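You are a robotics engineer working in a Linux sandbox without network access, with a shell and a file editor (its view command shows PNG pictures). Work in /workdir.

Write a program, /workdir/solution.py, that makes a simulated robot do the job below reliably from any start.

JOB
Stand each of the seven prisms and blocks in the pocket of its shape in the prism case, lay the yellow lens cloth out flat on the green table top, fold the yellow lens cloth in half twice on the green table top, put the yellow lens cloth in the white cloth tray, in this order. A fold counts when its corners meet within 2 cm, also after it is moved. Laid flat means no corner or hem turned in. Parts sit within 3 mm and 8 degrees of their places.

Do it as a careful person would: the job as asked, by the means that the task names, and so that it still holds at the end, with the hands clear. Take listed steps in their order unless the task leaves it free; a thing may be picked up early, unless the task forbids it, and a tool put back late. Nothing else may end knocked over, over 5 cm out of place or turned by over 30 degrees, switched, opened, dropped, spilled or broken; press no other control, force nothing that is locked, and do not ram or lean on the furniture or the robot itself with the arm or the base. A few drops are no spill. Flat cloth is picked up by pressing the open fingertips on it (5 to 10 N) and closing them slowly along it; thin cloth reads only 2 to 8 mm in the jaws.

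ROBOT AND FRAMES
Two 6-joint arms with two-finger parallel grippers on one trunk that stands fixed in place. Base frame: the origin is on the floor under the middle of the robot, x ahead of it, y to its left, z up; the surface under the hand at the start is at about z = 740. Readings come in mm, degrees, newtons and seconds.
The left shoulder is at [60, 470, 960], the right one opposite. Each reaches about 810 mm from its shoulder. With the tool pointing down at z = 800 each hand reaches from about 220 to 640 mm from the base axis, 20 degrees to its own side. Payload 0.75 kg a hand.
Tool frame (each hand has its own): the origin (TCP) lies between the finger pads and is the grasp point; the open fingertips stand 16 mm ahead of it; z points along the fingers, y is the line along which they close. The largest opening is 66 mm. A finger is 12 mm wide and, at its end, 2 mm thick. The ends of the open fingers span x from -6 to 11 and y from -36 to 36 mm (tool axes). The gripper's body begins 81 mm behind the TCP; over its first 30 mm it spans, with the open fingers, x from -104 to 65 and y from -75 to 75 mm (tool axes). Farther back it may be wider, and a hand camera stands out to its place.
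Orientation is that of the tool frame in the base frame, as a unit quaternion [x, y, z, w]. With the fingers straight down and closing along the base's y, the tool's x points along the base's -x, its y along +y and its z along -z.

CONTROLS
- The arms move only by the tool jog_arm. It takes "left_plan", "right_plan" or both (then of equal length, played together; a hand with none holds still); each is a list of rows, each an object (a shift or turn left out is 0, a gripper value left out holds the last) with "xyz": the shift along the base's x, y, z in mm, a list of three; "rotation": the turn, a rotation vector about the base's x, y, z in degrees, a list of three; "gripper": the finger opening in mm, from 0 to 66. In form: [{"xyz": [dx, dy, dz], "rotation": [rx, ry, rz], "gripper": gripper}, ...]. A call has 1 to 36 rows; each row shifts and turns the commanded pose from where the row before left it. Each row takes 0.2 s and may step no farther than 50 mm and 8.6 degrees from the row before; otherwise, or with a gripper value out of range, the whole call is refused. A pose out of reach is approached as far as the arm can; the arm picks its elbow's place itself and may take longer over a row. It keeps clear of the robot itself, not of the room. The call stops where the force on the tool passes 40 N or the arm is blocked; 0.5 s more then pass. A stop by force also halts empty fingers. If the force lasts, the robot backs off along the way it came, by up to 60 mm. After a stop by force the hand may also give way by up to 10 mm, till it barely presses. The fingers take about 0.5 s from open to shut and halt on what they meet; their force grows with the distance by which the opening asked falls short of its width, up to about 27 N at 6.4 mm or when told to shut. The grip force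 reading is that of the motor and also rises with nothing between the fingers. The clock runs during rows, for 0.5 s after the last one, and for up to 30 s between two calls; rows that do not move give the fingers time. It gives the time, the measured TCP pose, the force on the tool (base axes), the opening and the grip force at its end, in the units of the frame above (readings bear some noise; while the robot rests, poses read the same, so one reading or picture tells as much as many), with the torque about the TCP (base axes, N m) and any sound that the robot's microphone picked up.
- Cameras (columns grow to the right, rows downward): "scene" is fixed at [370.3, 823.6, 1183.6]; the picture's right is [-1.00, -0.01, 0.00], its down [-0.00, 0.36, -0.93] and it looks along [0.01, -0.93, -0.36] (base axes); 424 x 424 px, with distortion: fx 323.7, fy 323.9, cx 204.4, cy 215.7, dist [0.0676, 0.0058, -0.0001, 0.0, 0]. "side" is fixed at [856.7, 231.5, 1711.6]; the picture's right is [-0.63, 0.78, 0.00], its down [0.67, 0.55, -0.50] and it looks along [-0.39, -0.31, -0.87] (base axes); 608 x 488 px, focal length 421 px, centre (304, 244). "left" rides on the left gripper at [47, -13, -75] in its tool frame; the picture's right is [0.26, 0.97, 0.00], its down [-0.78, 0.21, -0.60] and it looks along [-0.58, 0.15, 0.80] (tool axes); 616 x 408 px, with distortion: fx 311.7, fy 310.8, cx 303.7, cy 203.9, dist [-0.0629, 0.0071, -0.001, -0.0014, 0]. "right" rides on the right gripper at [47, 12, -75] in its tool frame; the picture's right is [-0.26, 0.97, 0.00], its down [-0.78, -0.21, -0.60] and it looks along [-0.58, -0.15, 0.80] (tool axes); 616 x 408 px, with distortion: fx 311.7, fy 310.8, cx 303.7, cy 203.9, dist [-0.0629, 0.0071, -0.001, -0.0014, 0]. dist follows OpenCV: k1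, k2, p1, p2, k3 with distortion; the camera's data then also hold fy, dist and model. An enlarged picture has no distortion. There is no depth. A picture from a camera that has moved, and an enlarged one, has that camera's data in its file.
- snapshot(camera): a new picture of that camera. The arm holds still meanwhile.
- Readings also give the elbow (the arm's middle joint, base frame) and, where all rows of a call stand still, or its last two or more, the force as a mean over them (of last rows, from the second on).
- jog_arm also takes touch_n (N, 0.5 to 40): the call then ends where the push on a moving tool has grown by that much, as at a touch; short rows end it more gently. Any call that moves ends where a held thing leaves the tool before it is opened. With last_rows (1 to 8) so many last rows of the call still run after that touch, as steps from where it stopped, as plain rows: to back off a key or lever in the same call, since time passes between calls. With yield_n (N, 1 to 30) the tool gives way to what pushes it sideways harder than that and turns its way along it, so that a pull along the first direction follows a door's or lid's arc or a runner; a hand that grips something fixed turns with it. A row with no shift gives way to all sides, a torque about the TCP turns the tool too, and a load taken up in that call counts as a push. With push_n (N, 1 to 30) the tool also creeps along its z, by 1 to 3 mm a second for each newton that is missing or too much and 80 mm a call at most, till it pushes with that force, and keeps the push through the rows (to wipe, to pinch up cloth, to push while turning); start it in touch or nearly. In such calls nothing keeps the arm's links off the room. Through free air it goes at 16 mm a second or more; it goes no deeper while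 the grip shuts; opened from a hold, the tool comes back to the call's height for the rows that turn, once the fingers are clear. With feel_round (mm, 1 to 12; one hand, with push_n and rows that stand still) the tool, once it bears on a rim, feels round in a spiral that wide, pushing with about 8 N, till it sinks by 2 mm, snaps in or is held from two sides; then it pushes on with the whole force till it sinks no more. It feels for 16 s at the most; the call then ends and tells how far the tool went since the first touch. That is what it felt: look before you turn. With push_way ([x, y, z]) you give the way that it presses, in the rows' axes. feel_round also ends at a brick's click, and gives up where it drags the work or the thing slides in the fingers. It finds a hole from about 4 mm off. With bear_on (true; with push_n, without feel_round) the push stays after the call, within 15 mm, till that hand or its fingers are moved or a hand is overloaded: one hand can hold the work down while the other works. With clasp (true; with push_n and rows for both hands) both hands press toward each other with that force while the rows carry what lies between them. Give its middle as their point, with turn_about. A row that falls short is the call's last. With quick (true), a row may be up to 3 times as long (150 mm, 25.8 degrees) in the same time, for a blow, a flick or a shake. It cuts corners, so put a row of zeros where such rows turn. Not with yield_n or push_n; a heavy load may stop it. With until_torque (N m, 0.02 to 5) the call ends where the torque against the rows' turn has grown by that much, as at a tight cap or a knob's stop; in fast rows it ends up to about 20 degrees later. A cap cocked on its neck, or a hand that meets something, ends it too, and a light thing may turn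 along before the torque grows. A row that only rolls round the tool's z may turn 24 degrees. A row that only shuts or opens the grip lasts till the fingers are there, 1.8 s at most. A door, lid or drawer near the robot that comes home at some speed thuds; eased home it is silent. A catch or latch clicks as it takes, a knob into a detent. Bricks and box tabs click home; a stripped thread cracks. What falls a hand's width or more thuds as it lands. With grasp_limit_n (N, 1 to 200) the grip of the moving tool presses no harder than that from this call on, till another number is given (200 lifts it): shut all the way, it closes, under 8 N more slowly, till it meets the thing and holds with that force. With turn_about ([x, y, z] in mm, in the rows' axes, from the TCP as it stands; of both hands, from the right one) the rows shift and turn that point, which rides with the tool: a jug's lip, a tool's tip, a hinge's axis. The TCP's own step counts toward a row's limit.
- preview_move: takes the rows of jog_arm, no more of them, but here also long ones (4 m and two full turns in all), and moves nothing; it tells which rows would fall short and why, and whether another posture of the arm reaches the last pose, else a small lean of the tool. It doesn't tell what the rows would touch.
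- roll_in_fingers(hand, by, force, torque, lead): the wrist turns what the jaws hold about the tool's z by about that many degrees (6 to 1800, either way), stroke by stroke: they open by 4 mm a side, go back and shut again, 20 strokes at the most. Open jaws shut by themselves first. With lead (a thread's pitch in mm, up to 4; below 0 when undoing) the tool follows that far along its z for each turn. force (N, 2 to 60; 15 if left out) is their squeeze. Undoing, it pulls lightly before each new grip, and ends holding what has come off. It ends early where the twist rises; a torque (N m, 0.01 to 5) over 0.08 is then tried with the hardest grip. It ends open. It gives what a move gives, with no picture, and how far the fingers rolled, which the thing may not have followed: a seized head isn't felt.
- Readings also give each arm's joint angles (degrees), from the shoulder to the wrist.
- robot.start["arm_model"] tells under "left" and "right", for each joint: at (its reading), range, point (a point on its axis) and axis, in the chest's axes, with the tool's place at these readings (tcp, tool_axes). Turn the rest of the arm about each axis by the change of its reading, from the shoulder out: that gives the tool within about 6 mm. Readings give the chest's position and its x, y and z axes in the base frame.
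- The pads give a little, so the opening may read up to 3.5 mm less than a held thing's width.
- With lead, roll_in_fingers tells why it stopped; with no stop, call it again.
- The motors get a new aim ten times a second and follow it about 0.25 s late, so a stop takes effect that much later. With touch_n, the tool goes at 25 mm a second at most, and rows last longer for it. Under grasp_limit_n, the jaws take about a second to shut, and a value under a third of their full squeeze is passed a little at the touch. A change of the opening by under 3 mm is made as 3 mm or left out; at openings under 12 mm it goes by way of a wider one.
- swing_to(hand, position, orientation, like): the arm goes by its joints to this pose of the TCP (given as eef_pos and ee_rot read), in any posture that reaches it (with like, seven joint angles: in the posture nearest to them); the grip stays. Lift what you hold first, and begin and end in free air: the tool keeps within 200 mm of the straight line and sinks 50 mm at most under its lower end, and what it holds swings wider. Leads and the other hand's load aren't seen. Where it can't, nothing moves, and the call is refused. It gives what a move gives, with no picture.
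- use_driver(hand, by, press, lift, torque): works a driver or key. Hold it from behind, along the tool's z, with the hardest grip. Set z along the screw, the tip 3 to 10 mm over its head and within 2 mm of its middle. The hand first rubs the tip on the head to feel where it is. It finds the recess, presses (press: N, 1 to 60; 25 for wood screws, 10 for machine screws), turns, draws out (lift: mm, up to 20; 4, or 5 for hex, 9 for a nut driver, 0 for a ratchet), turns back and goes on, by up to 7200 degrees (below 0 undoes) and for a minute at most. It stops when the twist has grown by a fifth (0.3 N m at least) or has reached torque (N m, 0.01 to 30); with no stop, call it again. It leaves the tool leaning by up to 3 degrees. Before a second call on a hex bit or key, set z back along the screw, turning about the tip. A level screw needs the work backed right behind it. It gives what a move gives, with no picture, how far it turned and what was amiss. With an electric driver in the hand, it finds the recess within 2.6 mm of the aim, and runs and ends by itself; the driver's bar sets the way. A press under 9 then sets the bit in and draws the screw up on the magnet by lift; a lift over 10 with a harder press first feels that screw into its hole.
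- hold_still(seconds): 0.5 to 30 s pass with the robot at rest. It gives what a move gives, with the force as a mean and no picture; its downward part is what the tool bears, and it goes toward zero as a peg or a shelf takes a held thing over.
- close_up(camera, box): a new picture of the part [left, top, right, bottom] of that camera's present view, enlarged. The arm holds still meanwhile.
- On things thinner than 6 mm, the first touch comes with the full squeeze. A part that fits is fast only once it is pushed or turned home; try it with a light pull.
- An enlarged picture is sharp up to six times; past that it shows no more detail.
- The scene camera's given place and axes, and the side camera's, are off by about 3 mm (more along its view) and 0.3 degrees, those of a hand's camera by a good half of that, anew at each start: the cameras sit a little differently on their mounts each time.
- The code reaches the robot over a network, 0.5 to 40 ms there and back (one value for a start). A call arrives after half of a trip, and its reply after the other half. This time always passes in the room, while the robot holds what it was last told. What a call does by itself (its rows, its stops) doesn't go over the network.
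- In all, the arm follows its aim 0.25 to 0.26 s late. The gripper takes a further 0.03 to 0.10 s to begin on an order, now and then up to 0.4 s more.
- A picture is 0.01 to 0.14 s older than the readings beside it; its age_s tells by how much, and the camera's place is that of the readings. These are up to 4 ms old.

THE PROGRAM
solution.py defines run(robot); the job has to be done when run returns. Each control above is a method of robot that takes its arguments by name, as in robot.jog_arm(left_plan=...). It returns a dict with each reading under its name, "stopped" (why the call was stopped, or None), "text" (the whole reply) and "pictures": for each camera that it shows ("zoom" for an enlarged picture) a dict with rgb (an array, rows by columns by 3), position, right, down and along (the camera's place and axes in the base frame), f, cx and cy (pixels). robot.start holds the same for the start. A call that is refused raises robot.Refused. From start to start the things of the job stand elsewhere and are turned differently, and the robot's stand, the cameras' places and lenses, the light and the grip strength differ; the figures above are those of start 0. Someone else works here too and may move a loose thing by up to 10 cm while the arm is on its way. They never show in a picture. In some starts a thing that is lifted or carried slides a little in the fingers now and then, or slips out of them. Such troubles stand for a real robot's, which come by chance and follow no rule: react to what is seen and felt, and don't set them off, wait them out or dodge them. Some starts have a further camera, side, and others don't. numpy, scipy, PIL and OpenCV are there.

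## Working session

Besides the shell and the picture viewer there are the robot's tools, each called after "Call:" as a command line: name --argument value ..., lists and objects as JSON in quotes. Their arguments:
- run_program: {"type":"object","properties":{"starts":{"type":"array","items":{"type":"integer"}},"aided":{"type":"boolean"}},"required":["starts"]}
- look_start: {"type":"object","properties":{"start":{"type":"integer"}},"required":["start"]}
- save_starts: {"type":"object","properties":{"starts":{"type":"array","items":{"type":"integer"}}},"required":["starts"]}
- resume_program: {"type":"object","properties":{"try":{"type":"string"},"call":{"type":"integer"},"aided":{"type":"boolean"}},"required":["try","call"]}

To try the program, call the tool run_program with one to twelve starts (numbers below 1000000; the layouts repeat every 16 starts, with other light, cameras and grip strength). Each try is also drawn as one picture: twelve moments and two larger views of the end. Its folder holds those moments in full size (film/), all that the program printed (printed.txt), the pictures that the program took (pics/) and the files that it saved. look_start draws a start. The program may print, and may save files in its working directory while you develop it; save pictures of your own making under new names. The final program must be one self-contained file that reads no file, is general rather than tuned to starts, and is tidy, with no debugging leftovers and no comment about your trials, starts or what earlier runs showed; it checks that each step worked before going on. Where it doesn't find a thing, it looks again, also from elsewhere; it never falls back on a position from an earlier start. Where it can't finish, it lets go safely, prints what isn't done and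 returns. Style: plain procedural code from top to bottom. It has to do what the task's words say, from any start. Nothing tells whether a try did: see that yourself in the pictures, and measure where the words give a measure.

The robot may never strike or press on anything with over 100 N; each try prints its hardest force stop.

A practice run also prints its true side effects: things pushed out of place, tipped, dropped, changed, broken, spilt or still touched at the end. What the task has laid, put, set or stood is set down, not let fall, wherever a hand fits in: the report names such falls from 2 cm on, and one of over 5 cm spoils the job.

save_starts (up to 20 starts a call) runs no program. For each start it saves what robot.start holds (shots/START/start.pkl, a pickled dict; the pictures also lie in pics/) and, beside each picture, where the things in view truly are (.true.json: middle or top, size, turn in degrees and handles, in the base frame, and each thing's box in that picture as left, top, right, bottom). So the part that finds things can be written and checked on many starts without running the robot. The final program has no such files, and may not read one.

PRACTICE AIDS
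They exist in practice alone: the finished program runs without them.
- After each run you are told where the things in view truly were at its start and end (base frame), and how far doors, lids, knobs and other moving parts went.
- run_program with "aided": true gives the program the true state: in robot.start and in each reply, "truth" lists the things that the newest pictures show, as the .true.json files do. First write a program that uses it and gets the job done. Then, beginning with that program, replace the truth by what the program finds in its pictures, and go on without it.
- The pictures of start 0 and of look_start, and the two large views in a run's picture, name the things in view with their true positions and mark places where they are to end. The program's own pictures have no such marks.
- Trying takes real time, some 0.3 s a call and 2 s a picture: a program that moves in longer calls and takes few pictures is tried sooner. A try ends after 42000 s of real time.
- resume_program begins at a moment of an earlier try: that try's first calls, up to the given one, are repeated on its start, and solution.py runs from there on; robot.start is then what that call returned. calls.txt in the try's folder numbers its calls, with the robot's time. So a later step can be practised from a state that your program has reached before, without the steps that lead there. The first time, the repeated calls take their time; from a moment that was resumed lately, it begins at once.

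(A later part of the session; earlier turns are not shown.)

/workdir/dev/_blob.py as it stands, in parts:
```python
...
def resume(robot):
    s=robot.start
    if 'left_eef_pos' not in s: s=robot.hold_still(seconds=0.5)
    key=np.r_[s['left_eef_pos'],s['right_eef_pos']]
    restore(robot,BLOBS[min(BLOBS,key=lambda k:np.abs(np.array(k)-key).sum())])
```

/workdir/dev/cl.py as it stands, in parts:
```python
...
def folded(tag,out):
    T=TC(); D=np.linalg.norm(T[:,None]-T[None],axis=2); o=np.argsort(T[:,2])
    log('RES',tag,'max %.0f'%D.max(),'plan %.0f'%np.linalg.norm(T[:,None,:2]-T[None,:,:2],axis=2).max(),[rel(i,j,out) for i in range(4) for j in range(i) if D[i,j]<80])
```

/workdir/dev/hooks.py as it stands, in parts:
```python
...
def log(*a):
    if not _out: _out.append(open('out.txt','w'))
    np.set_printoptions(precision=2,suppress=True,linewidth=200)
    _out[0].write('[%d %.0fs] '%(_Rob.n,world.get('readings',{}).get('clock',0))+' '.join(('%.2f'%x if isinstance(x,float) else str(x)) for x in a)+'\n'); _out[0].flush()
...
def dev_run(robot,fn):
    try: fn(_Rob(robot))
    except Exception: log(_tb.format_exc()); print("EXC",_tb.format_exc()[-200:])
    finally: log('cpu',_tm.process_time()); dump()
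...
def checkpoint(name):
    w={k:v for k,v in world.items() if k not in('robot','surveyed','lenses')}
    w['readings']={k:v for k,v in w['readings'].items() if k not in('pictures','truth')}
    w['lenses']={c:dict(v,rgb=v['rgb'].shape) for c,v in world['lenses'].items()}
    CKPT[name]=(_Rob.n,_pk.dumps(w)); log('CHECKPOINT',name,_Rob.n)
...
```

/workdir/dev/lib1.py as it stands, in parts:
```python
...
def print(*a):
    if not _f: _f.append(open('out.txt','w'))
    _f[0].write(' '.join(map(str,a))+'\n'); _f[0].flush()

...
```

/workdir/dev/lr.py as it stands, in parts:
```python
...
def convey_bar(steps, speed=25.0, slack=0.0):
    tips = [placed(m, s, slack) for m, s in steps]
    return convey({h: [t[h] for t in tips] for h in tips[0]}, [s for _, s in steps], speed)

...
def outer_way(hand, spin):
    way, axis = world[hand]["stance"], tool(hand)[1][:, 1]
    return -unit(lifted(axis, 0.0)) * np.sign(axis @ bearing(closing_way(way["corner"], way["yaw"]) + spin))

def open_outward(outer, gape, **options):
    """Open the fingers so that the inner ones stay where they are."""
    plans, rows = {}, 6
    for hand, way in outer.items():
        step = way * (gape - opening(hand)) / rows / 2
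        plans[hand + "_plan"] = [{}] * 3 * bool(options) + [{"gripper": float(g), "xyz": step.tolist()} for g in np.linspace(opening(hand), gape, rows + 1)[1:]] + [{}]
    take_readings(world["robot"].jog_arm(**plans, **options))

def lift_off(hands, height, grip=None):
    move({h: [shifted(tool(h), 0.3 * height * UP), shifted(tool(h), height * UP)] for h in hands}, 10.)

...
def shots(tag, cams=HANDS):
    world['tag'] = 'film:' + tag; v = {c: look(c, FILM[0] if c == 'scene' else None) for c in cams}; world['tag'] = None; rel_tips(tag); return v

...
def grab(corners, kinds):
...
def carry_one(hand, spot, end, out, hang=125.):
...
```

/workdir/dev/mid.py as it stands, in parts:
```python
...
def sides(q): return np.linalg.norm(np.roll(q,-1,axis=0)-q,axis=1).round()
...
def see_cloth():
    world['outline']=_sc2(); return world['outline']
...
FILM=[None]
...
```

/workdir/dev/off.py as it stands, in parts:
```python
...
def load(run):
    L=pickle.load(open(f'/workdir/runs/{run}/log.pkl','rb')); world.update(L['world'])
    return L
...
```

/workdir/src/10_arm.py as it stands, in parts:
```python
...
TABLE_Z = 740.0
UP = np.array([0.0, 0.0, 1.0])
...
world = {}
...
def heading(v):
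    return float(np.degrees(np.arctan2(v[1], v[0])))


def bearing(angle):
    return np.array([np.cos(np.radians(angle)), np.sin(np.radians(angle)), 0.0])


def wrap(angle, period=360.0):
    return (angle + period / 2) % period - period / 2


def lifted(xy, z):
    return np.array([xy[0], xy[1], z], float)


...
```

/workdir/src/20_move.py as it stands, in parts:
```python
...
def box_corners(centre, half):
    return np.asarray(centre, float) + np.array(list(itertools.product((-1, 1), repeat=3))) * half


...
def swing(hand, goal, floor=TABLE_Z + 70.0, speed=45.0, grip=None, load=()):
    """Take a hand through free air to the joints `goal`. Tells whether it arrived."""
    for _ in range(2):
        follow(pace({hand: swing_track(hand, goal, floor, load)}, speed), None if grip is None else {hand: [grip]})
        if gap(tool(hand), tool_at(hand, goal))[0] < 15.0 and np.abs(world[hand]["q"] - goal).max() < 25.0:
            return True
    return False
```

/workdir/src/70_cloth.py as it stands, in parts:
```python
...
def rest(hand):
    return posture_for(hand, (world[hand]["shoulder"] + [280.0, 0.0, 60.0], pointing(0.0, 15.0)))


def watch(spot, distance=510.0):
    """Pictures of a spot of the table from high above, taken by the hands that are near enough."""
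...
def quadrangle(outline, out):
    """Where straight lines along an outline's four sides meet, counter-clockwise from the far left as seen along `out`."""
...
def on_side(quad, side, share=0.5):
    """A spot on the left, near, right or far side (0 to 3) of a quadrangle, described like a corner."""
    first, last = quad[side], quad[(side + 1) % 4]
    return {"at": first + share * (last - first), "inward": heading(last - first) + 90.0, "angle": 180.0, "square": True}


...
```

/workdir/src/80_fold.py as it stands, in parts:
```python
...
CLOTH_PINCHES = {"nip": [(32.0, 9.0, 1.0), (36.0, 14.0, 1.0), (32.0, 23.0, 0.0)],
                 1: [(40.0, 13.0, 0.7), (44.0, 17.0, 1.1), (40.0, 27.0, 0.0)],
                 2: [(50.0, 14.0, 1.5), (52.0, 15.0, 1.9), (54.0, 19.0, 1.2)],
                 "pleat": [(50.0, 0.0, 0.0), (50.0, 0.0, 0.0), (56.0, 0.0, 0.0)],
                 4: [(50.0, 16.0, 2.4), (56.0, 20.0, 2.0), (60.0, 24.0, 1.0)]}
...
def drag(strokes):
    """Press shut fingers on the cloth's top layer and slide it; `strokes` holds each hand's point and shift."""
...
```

```bash
cd /workdir; cat dev/cl.py; echo -----; cat dev/mid.py; echo -----; cat dev/hooks.py dev/trace.py; echo ----; cat dev/e55.py; echo ----; cat dev/mk.sh dev/l2.sh dev/lg.sh dev/fl.py dev/blobs.py; echo; cat src/30_see.py
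```

```text
trace('calibrate_arm','pinch','lay_down','stretch','push_tray','trail','fold_over',args=0)
def TC(): return np.array(TRUTH['yellow lens cloth']['own_corners'])
def own():
    t=TRUTH.get('yellow lens cloth'); return t and (np.array(t['own_corners']).astype(int).tolist(),t['lies_open'],t['top_z'])
_pw=plan_way
def plan_way(*a):
    r=_pw(*a)
    if r is None: log('NO PLAN',_short(list(a[0].values())[0]))
    return r
_sc=see_cloth
def see_cloth():
    world['tag']='watch'; o=_sc(); world['tag']=None
    if o is not None:
        sides,stray=shape_of(o,four_corners(o,0.)); log('SEE area',area_of(o)/9e4,sides.round(),stray,own())
    return o
_insp=inspect
def inspect(ch):
    world['tag']='hover'; r=_insp(ch); world['tag']=None
    log(' inspect',{h[0]:(w['corner']['at'].round().tolist(),r and r[h]['at'].round().tolist(),round(w['yaw']),w['lean'],round(w['cost'])) for h,w in ch.items()}); return r
_rel=release
def release(hands,gape=24.):
    hs=[h for h in hands if has_cloth(h)]
    if hs and 'yellow lens cloth' in TRUTH:
        world['tag']='held'; [look(h) for h in hs]; world['tag']=None; T=TC()
        log(' HELD',{h[0]:(tip(h).round().tolist(),opening(h),[(k,(T[k]-tip(h)).round().tolist()) for k in range(4) if np.linalg.norm(T[k]-tip(h))<60]) for h in hs})
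    return _rel(hands,gape)
def prepare(robot):
    wake_up(robot); locate_case(); swing('right',rest('right'),grip=66.)
    calibrate_arm('left',['left']); swing('left',rest('left')); calibrate_arm('right',['left','right'])
    for n in OUTLINES:
        if n in TRUTH: world['loose'][n]=(np.array(TRUTH[n]['centre']),np.eye(3))
    world['tag']='survey'; views=watch(np.array([420,-350,0]))+watch(np.array([420,30,0])); world['tag']=None
    world['tray']=world['tray at first']=find_tray(views); log('tray',_short(world['tray']),TRUTH['white cloth tray']['centre'],TRUTH['white cloth tray']['yaw'])
    cloth,green,seen=chart(views); world['free']=ndimage.binary_closing(green|cloth|~seen,np.ones((3,3)))
    world['place']=choose_place(295,295); need=in_the_way(rectangle(world['place'],295,295)); log('place',_short(world['place']),need)
    world['cloth']=MAP[cloth].mean(axis=0)
    if need>0:
        swing('left',rest('left')); push_tray(need+5); world['tray']=find_tray(watch(world['tray'][0]-need*world['tray'][1][:,1])); log('tray',_short(world['tray']))
    checkpoint('cal')

_pc=press_and_close
def press_and_close(ch):
    T=TC(); _pc(ch)
    for h,w in ch.items():
        d=np.linalg.norm(T[:,:2]-w['corner']['at'],axis=1); k=d.argmin(); seen=world.setdefault('pinched',[])
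        log('PINCH',h[0],w['kind'],int(w['depth']),'off %d lean %d ang %d'%(wrap(w['yaw']+90-w['corner']['inward'],180),w['lean'],w['corner']['angle']),'k%d d%d z%d'%(k,d[k],T[k,2]-741),'used' if k in seen else 'new','open',opening(h))
        if d[k]<20 and has_cloth(h): seen.append(k)
def spread4():
    T=TC(); D=np.linalg.norm(T[:,None]-T[None],axis=2); return 'D01 %.0f D32 %.0f D03 %.0f D12 %.0f D02 %.0f D13 %.0f'%(D[0,1],D[3,2],D[0,3],D[1,2],D[0,2],D[1,3])
def rel(i,j,out):
    T=TC(); d=T[i]-T[j]; return '%d/%d: %+.0f %+.0f %+.0f'%(i,j,d@bearing(out),d@bearing(out+90),d[2])
def folded(tag,out):
    T=TC(); D=np.linalg.norm(T[:,None]-T[None],axis=2); o=np.argsort(T[:,2])
    log('RES',tag,'max %.0f'%D.max(),'plan %.0f'%np.linalg.norm(T[:,None,:2]-T[None,:,:2],axis=2).max(),[rel(i,j,out) for i in range(4) for j in range(i) if D[i,j]<80])
-----
def probe(tag,cams=('scene',)):
    world['tag']=tag
    for c in cams: look(c)
    world['tag']=None
    log('  probe',tag,TC().astype(int).tolist(),{h[0]:(tip(h).round().astype(int).tolist(),opening(h)) for h in HANDS})
def take(spots,kinds):
    options={h:pinch_stances(h,spots[h],[kinds[h]]) for h in spots}
    chosen=next(joint_stances(options),None)
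    if chosen is None: log('no stances',{h:len(o) for h,o in options.items()}); return False
    for h in HANDS:
        if h not in spots: swing(h,rest(h))
    return pinch(chosen)
def sides(q): return np.linalg.norm(np.roll(q,-1,axis=0)-q,axis=1).round()
def finish(tag,out,middle):
    put_down(world['place']); world['cloth']=middle; o=see_cloth(); q=quadrangle(o,out); log('QUAD',sides(q)); folded(tag,out); checkpoint(tag); return q
def fold1(q,slack=1.):
    place=world['place']; ex=place[1][:,0]; out=heading(ex)
    r=take(dict(left=on_side(q,0),right=on_side(q,2)),dict(left='pleat',right='pleat')); probe('pinched',HANDS)
    r=r and lay_down(place[0]-55*ex,ex,out+90,145.,0.,slack)
    return finish('fold1',out,place[0])
def fold2(q,slack=1.,kind='scrape'):
    place=world['place']; ey=place[1][:,1]; out=heading(place[1][:,0])
    r=take(dict(left=on_side(q,1),right=on_side(q,3)),dict(left=kind,right=kind)); probe('pinched',HANDS)
    mid=lifted(q.mean(0),TABLE_Z)
    r=r and lay_down(mid+70*ey,-ey,out+180,145.,0.,slack)
    return finish('fold2',out,mid)
def pairs_by_end(along):
    T=TC(); o=np.argsort(T[:,:2]@along[:2]); return [tuple(o[2:]),tuple(o[:2])]
def true_drag(hands,along,out,top,short=0.):
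    """hands[0] at the +along end. top: ids of the top layer's corners"""
    T=TC(); q=quadrangle(world['outline'],0.); gauge=lifted(q.mean(0),0)*0; st={}
    for h,pr,sg in zip(hands,pairs_by_end(along),(1,-1)):
        t=[k for k in pr if k in top][0]; b=[k for k in pr if k not in top][0]
        d=lifted(T[b]-T[t],0)-short*out; st[h]=(lifted(T[t]-sg*35*along-(25 if d@out>0 else 80)*out,TABLE_Z),d)
    log('strokes',_short(st)); drag(st)
_sc2=see_cloth
def see_cloth():
    world['outline']=_sc2(); return world['outline']
def spine_carry(hands,side,end,out,tag):
    q=quadrangle(world['outline'],0.)
    if len(hands)==1: spots={hands[0]:on_side(q,side)}
    else: spots={h:on_side(q,side,s) for h,s in zip(hands,(.13,.87))}
    if not take(spots,{h:'spine' for h in hands}): return finish(tag,0.,world['cloth'])
    probe('pinched',hands); folded('pinched',0.)
    if len(hands)==2:
        (m,a,l)=bar(); r=lay_down(end,out,a+wrap(heading(out)-spots[hands[0]]['inward']),120.,0.,1.)
    else:
        h=hands[0]; y=world[h]['stance']['yaw']; r=trail(h,draping(end,out,120.),[y,y+wrap(heading(out)-spots[h]['inward'])])
    return finish(tag,0.,end+60*out)
FILM=[None]
def film(tag,cam='scene'):
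    world['tag']='film:'+tag; look(cam,FILM[0]); world['tag']=None
    log('  film',tag,TC().astype(int).tolist(),{h[0]:(tip(h).round().astype(int).tolist(),opening(h)) for h in HANDS})
def lay_filmed(end,out,across,hang,slack=1.,marks=()):
    (middle,angle,length),way=bar(),draping(end,out,hang)
    for h in HANDS: world[h]['to bar']=world[h]['stance']['yaw']-angle
    top=lifted(end+0.7*hang*out,way[0][2])
    steps=[(lifted(middle+t*(top-middle),TABLE_Z+z*(top[2]-TABLE_Z)),angle+t*wrap(across-angle),length-slack) for t,z in ((0.,.15),(.05,.4),(.2,.7),(.45,.9),(.7,1.),(1.,1.))]+[(p,across,length-slack) for p in way]
    cuts=[0]+list(marks)+[len(steps)]
    for a,b in zip(cuts,cuts[1:]):
        if not lead_bar(steps[a:b]): return False
        if marks: film('step%d'%b); log({h:(round(world[h]['stance']['yaw']-world[h]['to bar']-steps[b-1][1]),world[h]['stance']['lean']) for h in HANDS})
    return True
def top_ids(across,out):
    m,a,l=bar(); s=(TC()-m)@bearing(a-90); return list(np.flatnonzero(s*(bearing(across-90)@out)<0))
-----


# ================= DEV HOOKS (not in the final program)
import pickle as _pk, time as _tm, traceback as _tb
VERBOSE=False; _out=[]; VIEWS=[]; MOVES=[]; TRUTH={}
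def log(*a):
    if not _out: _out.append(open('out.txt','w'))
    np.set_printoptions(precision=2,suppress=True,linewidth=200)
    _out[0].write('[%d %.0fs] '%(_Rob.n,world.get('readings',{}).get('clock',0))+' '.join(('%.2f'%x if isinstance(x,float) else str(x)) for x in a)+'\n'); _out[0].flush()
class _Rob:
    n=0
    def __init__(s,r): s.r=r; s.start=r.start; s.Refused=r.Refused; s.note(r.start)
    def note(s,o):
        for t in o.get('truth') or []: TRUTH[t['name']]=t
    def __getattr__(s,name):
        def f(**k):
            o=getattr(s.r,name)(**k); _Rob.n+=1; s.note(o)
            if o.get('stopped'): log('STOPPED',name,o['stopped'][:150])
            if k.get('push_n') and VERBOSE: log('TEXT',o['text'][:900].replace('\n',' | '))
            for key in o:
                if 'short' in key: log('SHORT',key,str(o[key])[:150])
            return o
        return f
_look=look
def look(camera,around=None):
    v=_look(camera,around); v['n']=_Rob.n
    VIEWS.append(dict(v,rgb=cv2.imencode('.png',v['rgb'].astype(np.uint8))[1],tag=world.get('tag'),truth=dict(TRUTH)))
    return v
_follow=follow
def follow(paths,grips=None,**o):
    before={h:(world[h]['q'].copy(),world[h]['slack'].copy()) for h in paths}
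    r=_follow(paths,grips,**o)
    for h in paths: MOVES.append((h,before[h],np.array(paths[h]),world[h]['q'].copy(),r,o))
    return r
def dump():
    _pk.dump(dict(views=VIEWS,moves=MOVES,world={k:v for k,v in world.items() if k not in('robot','readings')},truth=TRUTH,ckpt=CKPT),open('log.pkl','wb'))
def dev_run(robot,fn):
    try: fn(_Rob(robot))
    except Exception: log(_tb.format_exc()); print("EXC",_tb.format_exc()[-200:])
    finally: log('cpu',_tm.process_time()); dump()
CKPT={}
def checkpoint(name):
    w={k:v for k,v in world.items() if k not in('robot','surveyed','lenses')}
    w['readings']={k:v for k,v in w['readings'].items() if k not in('pictures','truth')}
    w['lenses']={c:dict(v,rgb=v['rgb'].shape) for c,v in world['lenses'].items()}
    CKPT[name]=(_Rob.n,_pk.dumps(w)); log('CHECKPOINT',name,_Rob.n)
def restore(robot,blob):
    import base64,zlib
    n,b=_pk.loads(zlib.decompress(base64.b64decode(blob))); world.update(_pk.loads(b)); _Rob.n=n; world['robot']=robot
    for v in world['lenses'].values(): v['rgb']=np.zeros(v['rgb'],np.float32)
def _short(x):
    if isinstance(x,tuple) and len(x)==2 and isinstance(x[0],np.ndarray) and x[0].shape==(3,) and getattr(x[1],'shape',0)==(3,3):
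        return '<%s tilt%.0f yaw%.0f>'%(np.round(x[0],1).tolist(),np.degrees(np.arccos(np.clip(x[1][2,2],-1,1))),heading(x[1][:,0]))
    if isinstance(x,(tuple,list)): return '('+', '.join(_short(y) for y in x[:6])+')'
    if isinstance(x,dict): return 'view' if 'rgb' in x else '{'+', '.join(k[:6]+':'+_short(v) for k,v in x.items())+'}'
    if isinstance(x,np.ndarray): return str(np.round(x,1).tolist()) if x.size<13 else 'arr'+str(x.shape)
    if isinstance(x,(float,np.floating)): return '%.2f'%x
    return str(x)[:40]
_depth=[0]
def trace(*names,args=3):
    for n in names:
        def mk(n,f):
            def g(*a,**k):
                _depth[0]+=1
                try: r=f(*a,**k)
                finally: _depth[0]-=1
                log('  '*_depth[0]+n,_short(a[:args]),'->',_short(r),'open %.1f %.1f'%(opening('left'),opening('right')))
                return r
            return g
        globals()[n]=mk(n,globals()[n])
----
def main(robot):
    resume(robot); swing('right',rest('right')); FILM[0]=box_corners([400,80,770],[100,70,30]); out=bearing(90.)
    unroll('left',[420.,36.],out)
    move({'left':[shifted(tool('left'),6*UP),shifted(tool('left'),9*UP+40*out),shifted(tool('left'),35*UP+55*out)]},10.); shots('swept',('left','scene')); folded('swept',90.)
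    unroll('left',[420.,85.],out); lift_off(['left'],40.); shots('ironed',('left','scene'))
    q=quadrangle(see_cloth(),0.); log(q.round().tolist(),sides(q)); folded('end',90.); checkpoint('unrolled')
def run(robot): dev_run(robot,main)
----
#!/bin/bash
cd /workdir; cat src/*.py dev/hooks.py dev/trace.py "$@" > solution.py; python3 -m py_compile solution.py
cd /workdir; date; dev/lg.sh $1 | grep -vE "devs${2:+|$2}" | sed -E "s/'.': \(\[[-0-9, ]*\], 6[0-9.]*, \[\]\),? ?//; s/, 740\]/]/g" | cut -c1-200
#!/bin/bash
cd /workdir; for r in "$@"; do echo "== $r"; grep -vE "inspect|CHECK|stretch|SEE|pinch \(\)|cpu" runs/$r/out.txt | cut -c1-230 | sed -E 's/\.0+\b//g; s/np.float64//g; s/; the commanded pose.*//; s/\], \[/|/g'; done
# fl.py run cols width [crop y0 y1 fractions]: film frames
exec(open('/workdir/dev/off.py').read())
import os; os.path.exists("/workdir/v/a.png") and os.remove("/workdir/v/a.png")
L=load(sys.argv[1]); ims=[]; a,b=(float(sys.argv[4]),float(sys.argv[5])) if len(sys.argv)>5 else (0,1)
for v in L['views']:
    if str(v['tag']).startswith('film:') and (len(sys.argv)<7 or int(sys.argv[6])<=v['n']<=int(sys.argv[7])):
        d=dec(v); im=d['rgb']; im=np.ascontiguousarray((im*170/np.percentile(im,85)).clip(0,255).astype(np.uint8))
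        for k,p in enumerate(v['truth']['yellow lens cloth']['own_corners']):
            u=project(d,np.array(p,float))
            if np.abs(u).max()<3000: cv2.circle(im,(int(u[0]),int(u[1])),2,(255,0,0),-1)
        im=np.ascontiguousarray(im[int(a*len(im)):int(b*len(im))]); cv2.putText(im,'%d %s'%(v['n'],v['tag'][5:]),(3,20),0,.7,(255,0,255),2); ims.append(im)
show(ims,int(sys.argv[2]),int(sys.argv[3]))
# blobs.py ckpt run... : several checkpoints, told apart by clock and pose
import sys,pickle,zlib,base64
B={}
for r in sys.argv[2:]:
    c=pickle.load(open(f'/workdir/runs/{r}/log.pkl','rb'))['ckpt'][sys.argv[1]]; w=pickle.loads(c[1])['readings']
    B[tuple(map(float,list(w['left_eef_pos'])+list(w['right_eef_pos'])))]=base64.b64encode(zlib.compress(pickle.dumps(c))).decode(); print(r,'call',c[0])
open('/workdir/dev/_blob.py','w').write('BLOBS=%r\n'%B+'''
def resume(robot):
    s=robot.start
    if 'left_eef_pos' not in s: s=robot.hold_still(seconds=0.5)
    key=np.r_[s['left_eef_pos'],s['right_eef_pos']]
    restore(robot,BLOBS[min(BLOBS,key=lambda k:np.abs(np.array(k)-key).sum())])
''')



# ---------------------------------------------------------------- pictures

def as_view(picture):
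    """A picture free of distortion, with its camera's pose and lens."""
    rgb, focal = np.asarray(picture["rgb"]), float(picture["f"])
    centre = np.array([picture["cx"], picture["cy"]]) - 0.5
    if picture.get("dist") is not None:
        lens = np.array([[focal, 0, centre[0]], [0, picture.get("fy", focal), centre[1]], [0, 0, 1.0]])
        plain = np.array([[focal, 0, centre[0]], [0, focal, centre[1]], [0, 0, 1.0]])
        maps = cv2.initUndistortRectifyMap(lens, np.asarray(picture["dist"], float), None, plain,
                                           rgb.shape[1::-1], cv2.CV_32FC1)
        rgb = cv2.remap(rgb, *maps, cv2.INTER_CUBIC, borderMode=cv2.BORDER_REPLICATE)
    u, _, vt = np.linalg.svd(np.array([picture["right"], picture["down"], picture["along"]], float).T)
    return {"rgb": rgb.astype(np.float32), "focal": focal, "centre": centre,
            "pose": (np.array(picture["position"], float), u @ vt)}


def project(view, points):
    local = (np.asarray(points, float) - view["pose"][0]) @ view["pose"][1]
    return local[..., :2] / np.maximum(local[..., 2:], 1e-3) * view["focal"] + view["centre"]


def on_plane(view, pixels, z):
    """Where the rays through these pixels meet the height z."""
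    flat = (np.asarray(pixels, float) - view["centre"]) / view["focal"]
    rays = np.concatenate([flat, np.ones_like(flat[..., :1])], axis=-1) @ view["pose"][1].T
    return view["pose"][0] + rays * (z - view["pose"][0][2]) / np.minimum(rays[..., 2:], -1e-3)


def inside(view, pixels, border=0.0):
    height, width = view["rgb"].shape[:2]
    return np.all((pixels >= border) & (pixels <= np.array([width, height]) - 1 - border), axis=-1)


def sample(image, pixels):
    """Values of an image at a two-dimensional array of pixels; zero outside."""
    pixels = np.clip(pixels, -1e4, 1e4).astype(np.float32)
    return cv2.remap(image.astype(np.float32, copy=False), pixels[..., 0], pixels[..., 1], cv2.INTER_LINEAR)


def bare_view(camera):
    """What a camera would see now, without taking the picture."""
    view = dict(world["lenses"][camera])
    if camera in HANDS:
        view["pose"] = compose(tool(camera), camera_mount(camera))
    return view


def look(camera, around=None):
    """Take a picture, enlarged on the points `around` if any are given."""
    whole, box = bare_view(camera), None
    if around is not None:
        size, pixels = np.array(whole["rgb"].shape[1::-1]), project(whole, around)
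        low, high = np.clip(pixels.min(axis=0), 0, size), np.clip(pixels.max(axis=0), 0, size)
        half = size * max(((high - low) / size).max(), 1 / 6) / 2
        middle = np.clip((low + high) / 2, half, size - half)
        if half[0] < 0.42 * size[0]:
            box = [int(round(v)) for v in np.r_[middle - half, middle + half]]
    if box is None:
        view = as_view(world["robot"].snapshot(camera=camera)["pictures"][camera])
    else:
        view = as_view(world["robot"].close_up(camera=camera, box=box)["pictures"]["zoom"])
    view["camera"] = camera
    if camera in HANDS:
        view.update(pose=whole["pose"], q=world[camera]["q"].copy(), opening=opening(camera))
    return view


def grid_on(low, high, step, z):
    """Points on a level plane: rows run along y, columns along x."""
    x, y = np.meshgrid(np.arange(low[0], high[0], step), np.arange(low[1], high[1], step))
    return np.stack([x, y, np.full_like(x, z)], axis=-1)


def edge_normals(view, points, tangents):
    """Pixels of points on edges, and the edges' normals in the picture."""
    pixels = project(view, points)
    along = unit(project(view, points + 0.1 * tangents) - pixels)
    return pixels, np.c_[-along[:, 1], along[:, 0]]


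def edge_slopes(view, points, normals, pivot):
    """How far points move along their normals, in pixels, for a shift (mm) and turn (degrees) about `pivot`."""
    position, R = view["pose"]
    local = (points - position) @ R
    depth = local[:, 2:]
    per_mm = np.c_[normals, -(normals * local[:, :2]).sum(axis=1, keepdims=True) / depth] @ R.T * view["focal"] / depth
    return np.c_[per_mm, np.radians(np.cross(points - pivot, per_mm))]


def strongest_step(strength, offsets):
    """For each row of edge strengths: the offset of its peak, to a fraction of a pixel, and the peak's height."""
    peak, height = strength.argmax(axis=1), strength.max(axis=1)
    close = np.abs(offsets - offsets[peak][:, None]) < 1.6
    weight = np.clip(strength - 0.6 * height[:, None], 0, None) * close + 1e-9
    return (weight * offsets).sum(axis=1) / weight.sum(axis=1), height * (peak > 0) * (peak < len(offsets) - 1)


def robust_step(slopes, misses, scale, prior, step=0.0):
    """Least squares that shrugs off misses well beyond `scale`. Gives the step and its information."""
    step = step + np.zeros(slopes.shape[1])
    for width in (3.0, 2.0, 1.4, 1.0, 1.0):
        weight = 1.0 / (1.0 + ((misses - slopes @ step) / (width * scale)) ** 2) ** 2
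        information = slopes.T @ (slopes * weight[:, None]) + prior
        step = np.linalg.solve(information, slopes.T @ (weight * misses))
    return step, information


def nudged(pose, step):
    return pose[0] + step[:3], to_matrix(step[3:]) @ pose[1]


def viewpoint(hand, target, distance, direction, pixel=(300, 150), roll=None):
    """Joints that put `target` at that pixel of the hand's camera, seen as nearly as possible from
    `distance` along `direction`. `roll` asks for a heading of the tool. None if there are none."""
    lens, mount, best = world["lenses"][hand], camera_mount(hand), (np.inf, None)
    ray = mount[1] @ unit(np.r_[(np.array(pixel) - lens["centre"]) / lens["focal"], 1.0])
    away = unit(lifted(target - world[hand]["shoulder"], 0.0))
    for give in (0.0, 0.15, 0.3, 0.5, 0.8, 1.2):
        sight = unit(unit(direction) + give * away)
        base = Rotation.align_vectors([sight], [ray])[0].as_matrix()
        for spin in range(0, 360, 20):
            R = to_matrix(sight * spin) @ base
            pose = (target - sight * distance * (1 + 0.3 * give) - R @ mount[0], R)
            q = posture_for(hand, pose, margin=3.0)
            if q is None or lowest_point(pose) < TABLE_Z + 75.0 or pose[0][0] < 240.0:
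                continue
            cost = 200.0 * give + 0.25 * np.abs(q - world[hand]["q"]).max() + 0.1 * abs(q[3])
            cost += 0.0 if roll is None else abs(wrap(heading(R[:, 1]) - 90.0 - roll))
            best = min(best, (cost, q), key=lambda option: option[0])
    return best[1]
```

```bash
cd /workdir; ls runs | tail -25 | tr '\n' ' '; echo; for r in runs/04[3-9]* runs/05*; do grep -l "look0" $r/out.txt >/dev/null 2>&1 && { echo "== $r"; grep -E "RES|goal|pins|inset" $r/out.txt | head -16 | cut -c1-210; }; done; python3 -c "
import pickle;L=pickle.load(open('runs/064_start37/log.pkl','rb'));print(L['truth']['yellow lens cloth']);print(L['truth']['white cloth tray'])"
```

```text
042_start41 042_start42 042_start43 043_start37 044_start43 045_start37 046_start37 047_start37 048_start37 049_start37 050_start37 051_start37 052_start37 053_start37 054_start37 055_start37 056_start37 057_start37 058_start37 059_start37 060_start37 061_start37 062_start37 063_start37 064_start37 
== runs/048_start37
[99 176s] inset 5.91 spin -1.25 {'left': [-4.0, -19.0, 0.0], 'right': [-8.0, 16.0, 0.0]}
[103 184s] goals {left:[446.0, 98.9, 740.0], right:[437.6, -179.2, 740.0]} {left:[427.8, 104.5], right:[441.3, -179.5]} [[453, -182, 741], [438, 110, 741], [303, 85, 876], [292, -160, 880]]
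[106 187s] goals {left:[427.8, 104.5, 740.0], right:[441.3, -179.5, 740.0]} {left:[424.9, 105.6], right:[432.6, -180.8]} [[456, -182, 741], [436, 110, 741], [369, 81, 809], [383, -163, 809]]
[120 199s] RES fold1 max 297 plan 297 ['2/1: -7 -14 +3', '3/0: -16 +12 +11']
== runs/049_start37
[97 176s] inset 3.92 spin -1.37 {'left': [-3.0, -22.0, 0.0], 'right': [-5.0, 15.0, 0.0]}
[100 184s] goals {left:[475.5, 149.5, 740.0], right:[467.4, -128.8, 740.0]} {left:[464.6, 155.6], right:[471.1, -129.6]} [[483, -131, 741], [475, 160, 741], [333, 134, 880], [324, -106, 884]]
[103 186s] goals {left:[464.6, 155.6, 740.0], right:[471.1, -129.6, 740.0]} {left:[460.6, 155.7], right:[473.3, -131.5]} [[486, -132, 741], [472, 160, 741], [414, 127, 810], [416, -114, 813]]
== runs/050_start37
[97 175s] inset 5.38 spin -1.43 {'left': [-3.0, -20.0, 0.0], 'right': [-8.0, 17.0, 0.0]}
[100 183s] goals {left:[476.3, 150.5, 740.0], right:[466.7, -129.9, 740.0]} {left:[466.0, 145.9], right:[449.6, -139.0]} [[462, -142, 741], [478, 150, 741], [333, 138, 873], [324, -109, 886]]
[103 186s] goals {left:[466.0, 145.9, 740.0], right:[449.6, -139.0, 740.0]} {left:[464.9, 145.5], right:[444.0, -140.0]} [[463, -142, 741], [475, 150, 741], [408, 130, 806], [396, -115, 811]]
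[112 194s] RES released max 292 plan 292 ['2/1: -3 +11 +2', '3/0: +4 -10 +10']
[124 206s] RES smoothed max 288 plan 288 ['2/1: -7 +8 +5', '3/0: +1 -9 +9']
[127 210s] RES fold1 max 288 plan 288 ['2/1: +7 -8 +5', '3/0: -1 +9 +9']
[137 222s] inset 12.24 spin -26.69 {'left': [-11.0, -21.0, 0.0], 'right': [21.0, -4.0, 0.0]}
[141 232s] goals {left:[507.9, 16.3, 740.0], right:[392.1, 83.7, 740.0]} {left:None, right:None} [[428, 102, 741], [398, -10, 755], [427, -100, 886], [540, 6, 741]]
[144 235s] goals {left:[507.9, 16.3, 740.0], right:[392.1, 83.7, 740.0]} {left:None, right:None} [[428, 103, 741], [403, -1, 745], [468, -40, 815], [542, 8, 741]]
[153 243s] RES released max 150 plan 150 ['3/2: -22 +32 -11']
[164 254s] RES smoothed max 156 plan 156 ['3/2: -19 +28 -8']
[182 266s] RES fold2 max 156 plan 156 ['3/2: -19 +28 -8']
== runs/052_start37
[97 176s] pins {'left': [17.0, 10.0, 0.0], 'right': [23.0, -7.0, 0.0]}
[97 176s] inset 8.13 spin -31.22 {'left': [-4.0, -20.0, 0.0], 'right': [-12.0, 21.0, 0.0]}
[100 184s] goals {left:[551.0, 97.8, 740.0], right:[403.7, -139.8, 740.0]} {left:None, right:[391.6, -156.8]} [[402, -162, 741], [565, 80, 741], [423, 148, 878], [291, -53, 884]]
[103 187s] goals {left:[551.0, 97.8, 740.0], right:[391.6, -156.8, 740.0]} {left:[549.1, 81.7], right:[394.2, -160.8]} [[405, -165, 741], [561, 83, 741], [488, 104, 806], [362, -97, 814]]
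[112 194s] RES released max 291 plan 291 ['2/1: +1 +11 +12', '3/0: +3 -13 +11']
[115 198s] RES fold1 max 291 plan 291 ['2/1: -1 -11 +12', '3/0: -3 +13 +11']
[123 211s] pins {'left': [42.0, -9.0, 0.0], 'right': [41.0, -6.0, 0.0]}
[125 211s] inset 28.12 spin -38.47 {'left': [43.0, 1.0, 0.0], 'right': [-4.0, 41.0, 0.0]}
== runs/056_start37
[98 179s] pins {'right': [27.0, -4.0, 0.0], 'left': [27.0, 4.0, 0.0]}
[99 179s] inset 25.79 spin -30.68 {'right': (90.6841049194336, 15), 'left': (-89.3158950805664, 15)}
[103 187s] goal 0 [404.4, -147.3, 740.0] (None, [401.4, -136.0])
[103 187s] goal 1 [550.3, 105.3, 740.0] ([547.8, 92.3], None)
[107 190s] goal 0 [401.4, -136.0, 740.0] (None, None)
[107 190s] goal 1 [547.8, 92.3, 740.0] ([549.4, 92.9], None)
[114 198s] RES released max 288 plan 288 ['2/1: +11 +1 +1', '3/0: +3 -16 +5']
[117 202s] RES fold1 max 288 plan 288 ['2/1: -11 -1 +1', '3/0: -2 +16 +5']
[125 215s] pins {'left': [31.0, -3.0, 0.0], 'right': [41.0, 5.0, 0.0]}
[126 215s] inset 34.51 spin -37.09 {'left': (-22.9100341796875, 30), 'right': (-32.9100341796875, -30)}
[130 223s] goal 0 [290.7, -8.2, 740.0] (None, [262.3, -60.3])
[130 223s] goal 1 [339.3, -141.8, 740.0] ([344.3, -190.1], [302.7, -141.6])
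[134 226s] goal 0 [262.3, -60.3, 740.0] (None, [255.3, -66.5])
[134 226s] goal 1 [323.5, -165.8, 740.0] ([346.5, -172.4], [307.3, -154.7])
[140 234s] RES released max 64 plan 64 ['1/0: -29 +10 -1', '2/0: +6 -44 +3', '2/1: +35 -54 +4', '3/0: -9 +6 +11', '3/1: +19 -4 +12', '3/2: -15 +50 +8']
[143 239s] RES fold2 max 64 plan 64 ['1/0: -30 +1 -1', '2/0: +18 -41 +3', '2/1: +49 -42 +4', '3/0: -11 +3 +11', '3/1: +20 +1 +12', '3/2: -29 +43 +8']
{'name': 'yellow lens cloth', 'centre': [409.0, 130.0, 743.0], 'corners': [[331.0, 59.0, 741.0], [476.0, 56.0, 757.0], [478.0, 203.0, 743.0], [334.0, 206.0, 753.0]], 'top_z': 757.0, 'own_corners': [[483.0, 187.0, 743.0], [474.0, 206.0, 741.0], [478.0, 203.0, 743.0], [481.0, 184.0, 741.0]], 'lies_open': 0.26}
{'name': 'white cloth tray', 'centre': [376.0, -301.0, 752.0], 'size': [210.0, 210.0, 25.0], 'yaw': -99.0, 'tilt': 0, 'foot_top_z': [740.0, 765.0]}
```

```bash
cd /workdir; python3 dev/blobs.py unrolled 064_start37; cp dev/_blob.py dev/_b64.py; cat > dev/e56.py <<'E'
def main(robot):
    resume(robot); tray=world['tray']; way=-tray[1][:,1]; q=quadrangle(world['outline'],0.)
    FILM[0]=box_corners([390,-220,770],[110,200,40])
    spine=lifted(on_side(q,2)['at'],TABLE_Z); target=lifted(tray[0]-way*160,TABLE_Z)
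    swing('right',rest('right'))
    drag({'left':(lifted(q.mean(0),TABLE_Z+3),target-spine)}); folded('dragged',-90.); world['cloth']=target-75*way
    q=quadrangle(see_cloth(),0.); log(q.round().tolist(),sides(q)); folded('seen',-90.); checkpoint('dragged')
    spot=on_side(q,2); grab({'right':spot},{'right':2}); cams=('right','scene'); shots('pinched',cams); folded('pinched',-90.)
    spin=wrap(heading(-way)-spot['inward']); first=world['right']['pin']; at=lambda u,z: lifted(tray[0]+u*way,TABLE_Z+z)
    for n,steps in enumerate(([(first+15*UP,0.),(at(-150,42),spin),(at(-105,52),spin)],[(at(-40,52),spin)],[(at(20,45),spin)],[(at(42,30),spin),(at(44,13),spin)])):
        convey_bar(steps,15.); shots('step%d'%n,cams); folded('step',-90.)
    open_outward({'right':outer_way('right',spin)},36.); lift_off(['right'],45.); shots('released',cams); folded('released',-90.)
    world['cloth']=tray[0]; world['tag']='film:top'; watch(tray[0],330.); world['tag']=None; log(TRUTH['yellow lens cloth'],TRUTH['white cloth tray']); checkpoint('tray')
def run(robot): dev_run(robot,main)
E
dev/mk.sh dev/_b64.py dev/cl.py dev/mid.py dev/lr.py dev/cf.py dev/e56.py
```

```text
064_start37 call 190
```

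Call:
resume_program --try "064_start37" --call 190 --aided true

```text
start 37: the program ran to its end; ended at 320 s after 38 calls; force stops 0; side effects: optics tray was pushed out of place; picture: runs/065_start37/film.png
truly, at the start (base frame, mm): prism case middle [575.0, 342.0, 749.0], turned 96.0 degrees; triangular prism middle [302.0, 299.0, 761.0], turned -60.0 degrees; half round block middle [307.0, 475.0, 761.0], turned -98.0 degrees; right angle prism middle [348.0, 543.0, 758.0], turned 105.0 degrees; oblong block middle [300.0, 366.0, 761.0], turned -161.0 degrees; round rod lens middle [375.0, 251.0, 753.0], turned -180.0 degrees; splitter cube middle [413.0, 430.0, 758.0], turned -81.0 degrees; trapezoid prism middle [366.0, 344.0, 761.0], turned -5.0 degrees; yellow lens cloth middle [595.0, -212.0, 760.0], its own corners [[570.0, -127.0, 741.0], [598.0, -208.0, 740.0], [661.0, -331.0, 741.0], [571.0, -242.0, 765.0]], 19% lying open; green table top top [635.0, 350.0, 740.0], turned -90.0 degrees; white cloth tray inside top [394.0, -195.0, 743.0], turned -98.0 degrees; black pad middle [335.0, 400.0, 743.0], turned -90.0 degrees; white cloth tray middle [394.0, -195.0, 752.0], turned -98.0 degrees
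truly, at the end (base frame, mm): prism case middle [575.0, 342.0, 749.0], turned 96.0 degrees; triangular prism middle [302.0, 299.0, 761.0], turned -60.0 degrees; half round block middle [307.0, 475.0, 761.0], turned -98.0 degrees; right angle prism middle [348.0, 543.0, 758.0], turned 105.0 degrees; oblong block middle [300.0, 366.0, 761.0], turned -161.0 degrees; round rod lens middle [375.0, 251.0, 753.0], turned -180.0 degrees; splitter cube middle [413.0, 430.0, 758.0], turned -81.0 degrees; trapezoid prism middle [366.0, 344.0, 761.0], turned -5.0 degrees; yellow lens cloth middle [381.0, -291.0, 748.0], its own corners [[472.0, -273.0, 745.0], [456.0, -214.0, 745.0], [458.0, -216.0, 746.0], [457.0, -244.0, 746.0]], 29% lying open; green table top top [635.0, 350.0, 740.0], turned -90.0 degrees; white cloth tray inside top [376.0, -301.0, 743.0], turned -99.0 degrees; white cloth tray middle [376.0, -301.0, 752.0], turned -99.0 degrees; black pad middle [335.0, 400.0, 743.0], turned -90.0 degrees
```

```bash
cd /workdir; dev/l2.sh 065_start37; python3 dev/fl.py 065_start37 4 420
```

```text
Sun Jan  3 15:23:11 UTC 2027
== 065_start37
[194 282s]   lack {'left': [-2.5, -202.8, 0]} [(743.1)] [[-5.6, 7.3, 4.4]]
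[195 284s]   lack {'left': [-6.8, -50, 0]} [(742.8)] [[-10.9, 18, 8.8]]
[196 285s]   lack {'left': [-6.5, -49.5, 0]} [(743)] [[-2.1, 6.5, 7.2]]
[197 286s] RES dragged max 23 plan 23 ['1/0: -19 -9 -1', '2/0: -16 -4 +1', '2/1: +3 +5 +2', '3/0: +3 -1 -1', '3/1: +22 +8 +0', '3/2: +19 +3 -2']
[200 289s] [[481, 53|330, 50|327, -95|474, -96]] [151. 145. 147. 149.]
[200 289s] RES seen max 25 plan 25 ['1/0: -19 -11 -2', '2/0: -15 -7 +0', '2/1: +4 +4 +2', '3/0: +4 -2 -2', '3/1: +23 +9 +0', '3/2: +19 +5 -2']
[208 304s] PINCH r 2 14 off 0 lean 0 ang 180 k3 d150 z0 used open 8.80
[208 304s] pins {'right': [37, -4, 0]}
[210 304s]   tips pinched {'r': ([405, -55, 739], 8.8, [])}
[210 304s] RES pinched max 22 plan 22 ['1/0: -18 -11 -4', '2/0: -15 -7 -2', '2/1: +3 +4 +2', '3/0: +3 -3 -4', '3/1: +21 +8 +0', '3/2: +18 +4 -2']
[213 307s]   tips step0 {'r': ([382, -197, 788], 8.2, [])}
[213 307s] RES step max 49 plan 49 ['1/0: -47 -12 -1', '2/0: -44 -8 +0', '2/1: +3 +4 +1', '3/0: -21 -10 -1', '3/1: +26 +2 +0', '3/2: +23 -2 -1']
[216 309s]   tips step1 {'r': ([375, -261, 793], 8.2, [])}
[216 309s] RES step max 56 plan 53 ['1/0: -50 -18 -19', '2/0: -47 -14 -17', '2/1: +3 +4 +2', '3/0: -21 -15 -18', '3/1: +29 +3 +1', '3/2: +26 -1 -1']
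[219 312s]   tips step2 {'r': ([367, -322, 785], 8.2, [])}
[219 312s] RES step max 56 plan 53 ['1/0: -51 -16 +15', '2/0: -50 -14 +14', '2/1: +1 +2 -1', '3/0: -29 -14 +1', '3/1: +22 +2 -14', '3/2: +21 +0 -13']
[222 314s]   tips step3 {'r': ([362, -347, 753], 8.2, [])}
[222 314s] RES step max 61 plan 61 ['1/0: -59 -16 +0', '2/0: -57 -14 +1', '2/1: +2 +2 +1', '3/0: -29 -15 +1', '3/1: +30 +1 +1', '3/2: +28 -1 +0']
[226 318s]   tips released {'r': ([361, -362, 797], 35.9, [])}
[226 318s] RES released max 61 plan 61 ['1/0: -59 -16 +0', '2/0: -57 -14 +1', '2/1: +2 +2 +1', '3/0: -29 -15 +1', '3/1: +30 +1 +1', '3/2: +28 -1 +0']
[228 320s] {'name': 'yellow lens cloth', 'centre': [381, -291, 748], 'corners': [[432, -381, 757|456, -214, 745|315, -199, 758|297, -350, 757]], 'top_z': 765, 'own_corners': [[472, -273
```

View /workdir/v/a.png

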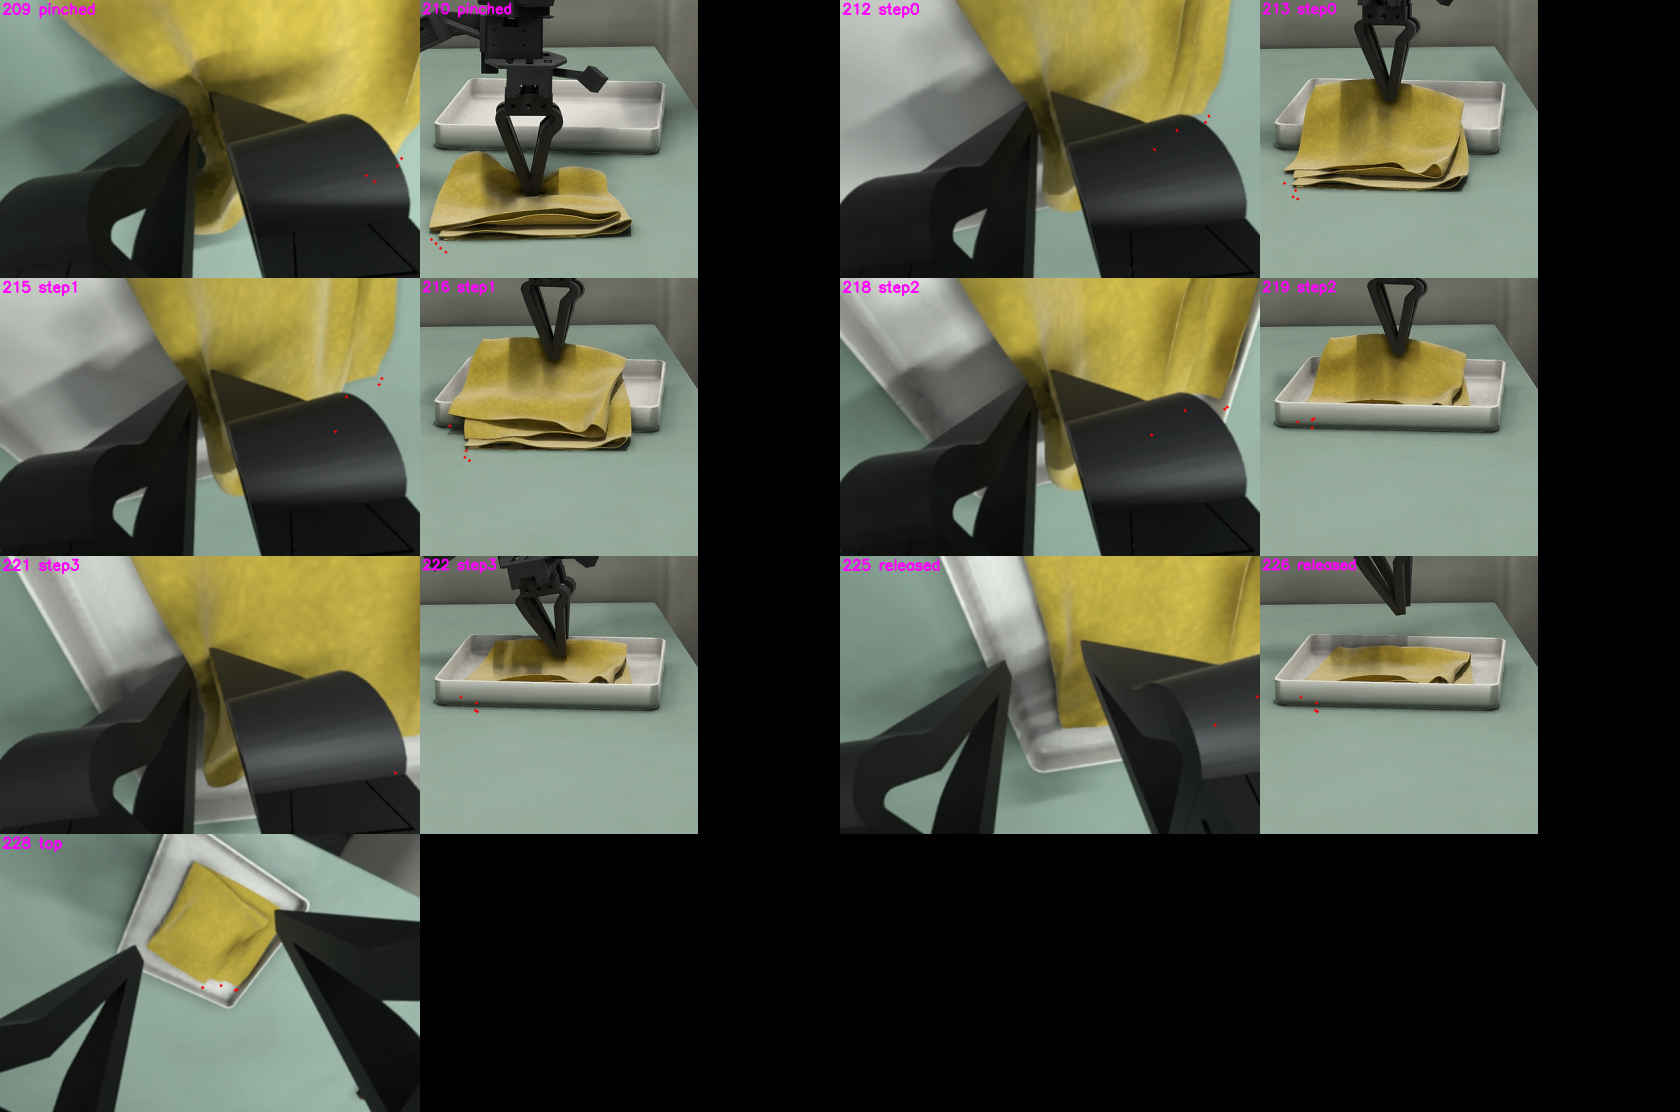

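```bash
cd /workdir; python3 dev/blobs.py dragged 065_start37; cp dev/_blob.py dev/_b65.py; cat > dev/e57.py <<'E'
def main(robot):
    resume(robot); FILM[0]=box_corners([400,20,800],[110,110,70]); CLOTH_PINCHES[4]=[(58.,19.,1.9),(60.,20.,2.2),(60.,24.,1.)]
    for n in range(3):
        q=quadrangle(world['outline'],0.); out=bearing(-90.)
        carry_one('left',on_side(q,0),np.array([400.,40.,740.]),out,hang=110.)
        world['cloth']=np.array([400.,0.,740.]); q=quadrangle(see_cloth(),0.); log(q.round().tolist(),sides(q)); folded('end',-90.)
def run(robot): dev_run(robot,main)
E
dev/mk.sh dev/_b65.py dev/cl.py dev/mid.py dev/lr.py dev/cf.py dev/e57.py; python3 -c "
import pickle;L=pickle.load(open('runs/064_start37/log.pkl','rb'));print(L['truth']['green table top'])"
```

```text
065_start37 call 200
{'name': 'green table top', 'top': [635.0, 350.0, 740.0], 'size': [2150.0, 810.0], 'yaw': -90.0}
```

Call:
resume_program --try "065_start37" --call 200 --aided true

```text
start 37: the program ran to its end; ended at 377 s after 55 calls; force stops 0; side effects: optics tray was pushed out of place; picture: runs/066_start37/film.png
truly, at the start (base frame, mm): prism case middle [575.0, 342.0, 749.0], turned 96.0 degrees; triangular prism middle [302.0, 299.0, 761.0], turned -60.0 degrees; half round block middle [307.0, 475.0, 761.0], turned -98.0 degrees; right angle prism middle [348.0, 543.0, 758.0], turned 105.0 degrees; oblong block middle [300.0, 366.0, 761.0], turned -161.0 degrees; round rod lens middle [375.0, 251.0, 753.0], turned -180.0 degrees; splitter cube middle [413.0, 430.0, 758.0], turned -81.0 degrees; trapezoid prism middle [366.0, 344.0, 761.0], turned -5.0 degrees; yellow lens cloth middle [595.0, -212.0, 760.0], its own corners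 [[570.0, -127.0, 741.0], [598.0, -208.0, 740.0], [661.0, -331.0, 741.0], [571.0, -242.0, 765.0]], 19% lying open; green table top top [635.0, 350.0, 740.0], turned -90.0 degrees; white cloth tray inside top [394.0, -195.0, 743.0], turned -98.0 degrees; black pad middle [335.0, 400.0, 743.0], turned -90.0 degrees; white cloth tray middle [394.0, -195.0, 752.0], turned -98.0 degrees
truly, at the end (base frame, mm): prism case middle [575.0, 342.0, 749.0], turned 96.0 degrees; triangular prism middle [302.0, 299.0, 761.0], turned -60.0 degrees; half round block middle [307.0, 475.0, 761.0], turned -98.0 degrees; right angle prism middle [348.0, 543.0, 758.0], turned 105.0 degrees; oblong block middle [300.0, 366.0, 761.0], turned -161.0 degrees; round rod lens middle [375.0, 251.0, 753.0], turned -180.0 degrees; splitter cube middle [413.0, 430.0, 758.0], turned -81.0 degrees; trapezoid prism middle [366.0, 344.0, 761.0], turned -5.0 degrees; yellow lens cloth middle [401.0, 15.0, 746.0], its own corners [[480.0, 70.0, 743.0], [461.0, 85.0, 741.0], [454.0, 88.0, 741.0], [473.0, 76.0, 741.0]], 25% lying open; green table top top [635.0, 350.0, 740.0], turned -90.0 degrees; white cloth tray inside top [376.0, -301.0, 743.0], turned -99.0 degrees; white cloth tray middle [376.0, -301.0, 752.0], turned -99.0 degrees
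```

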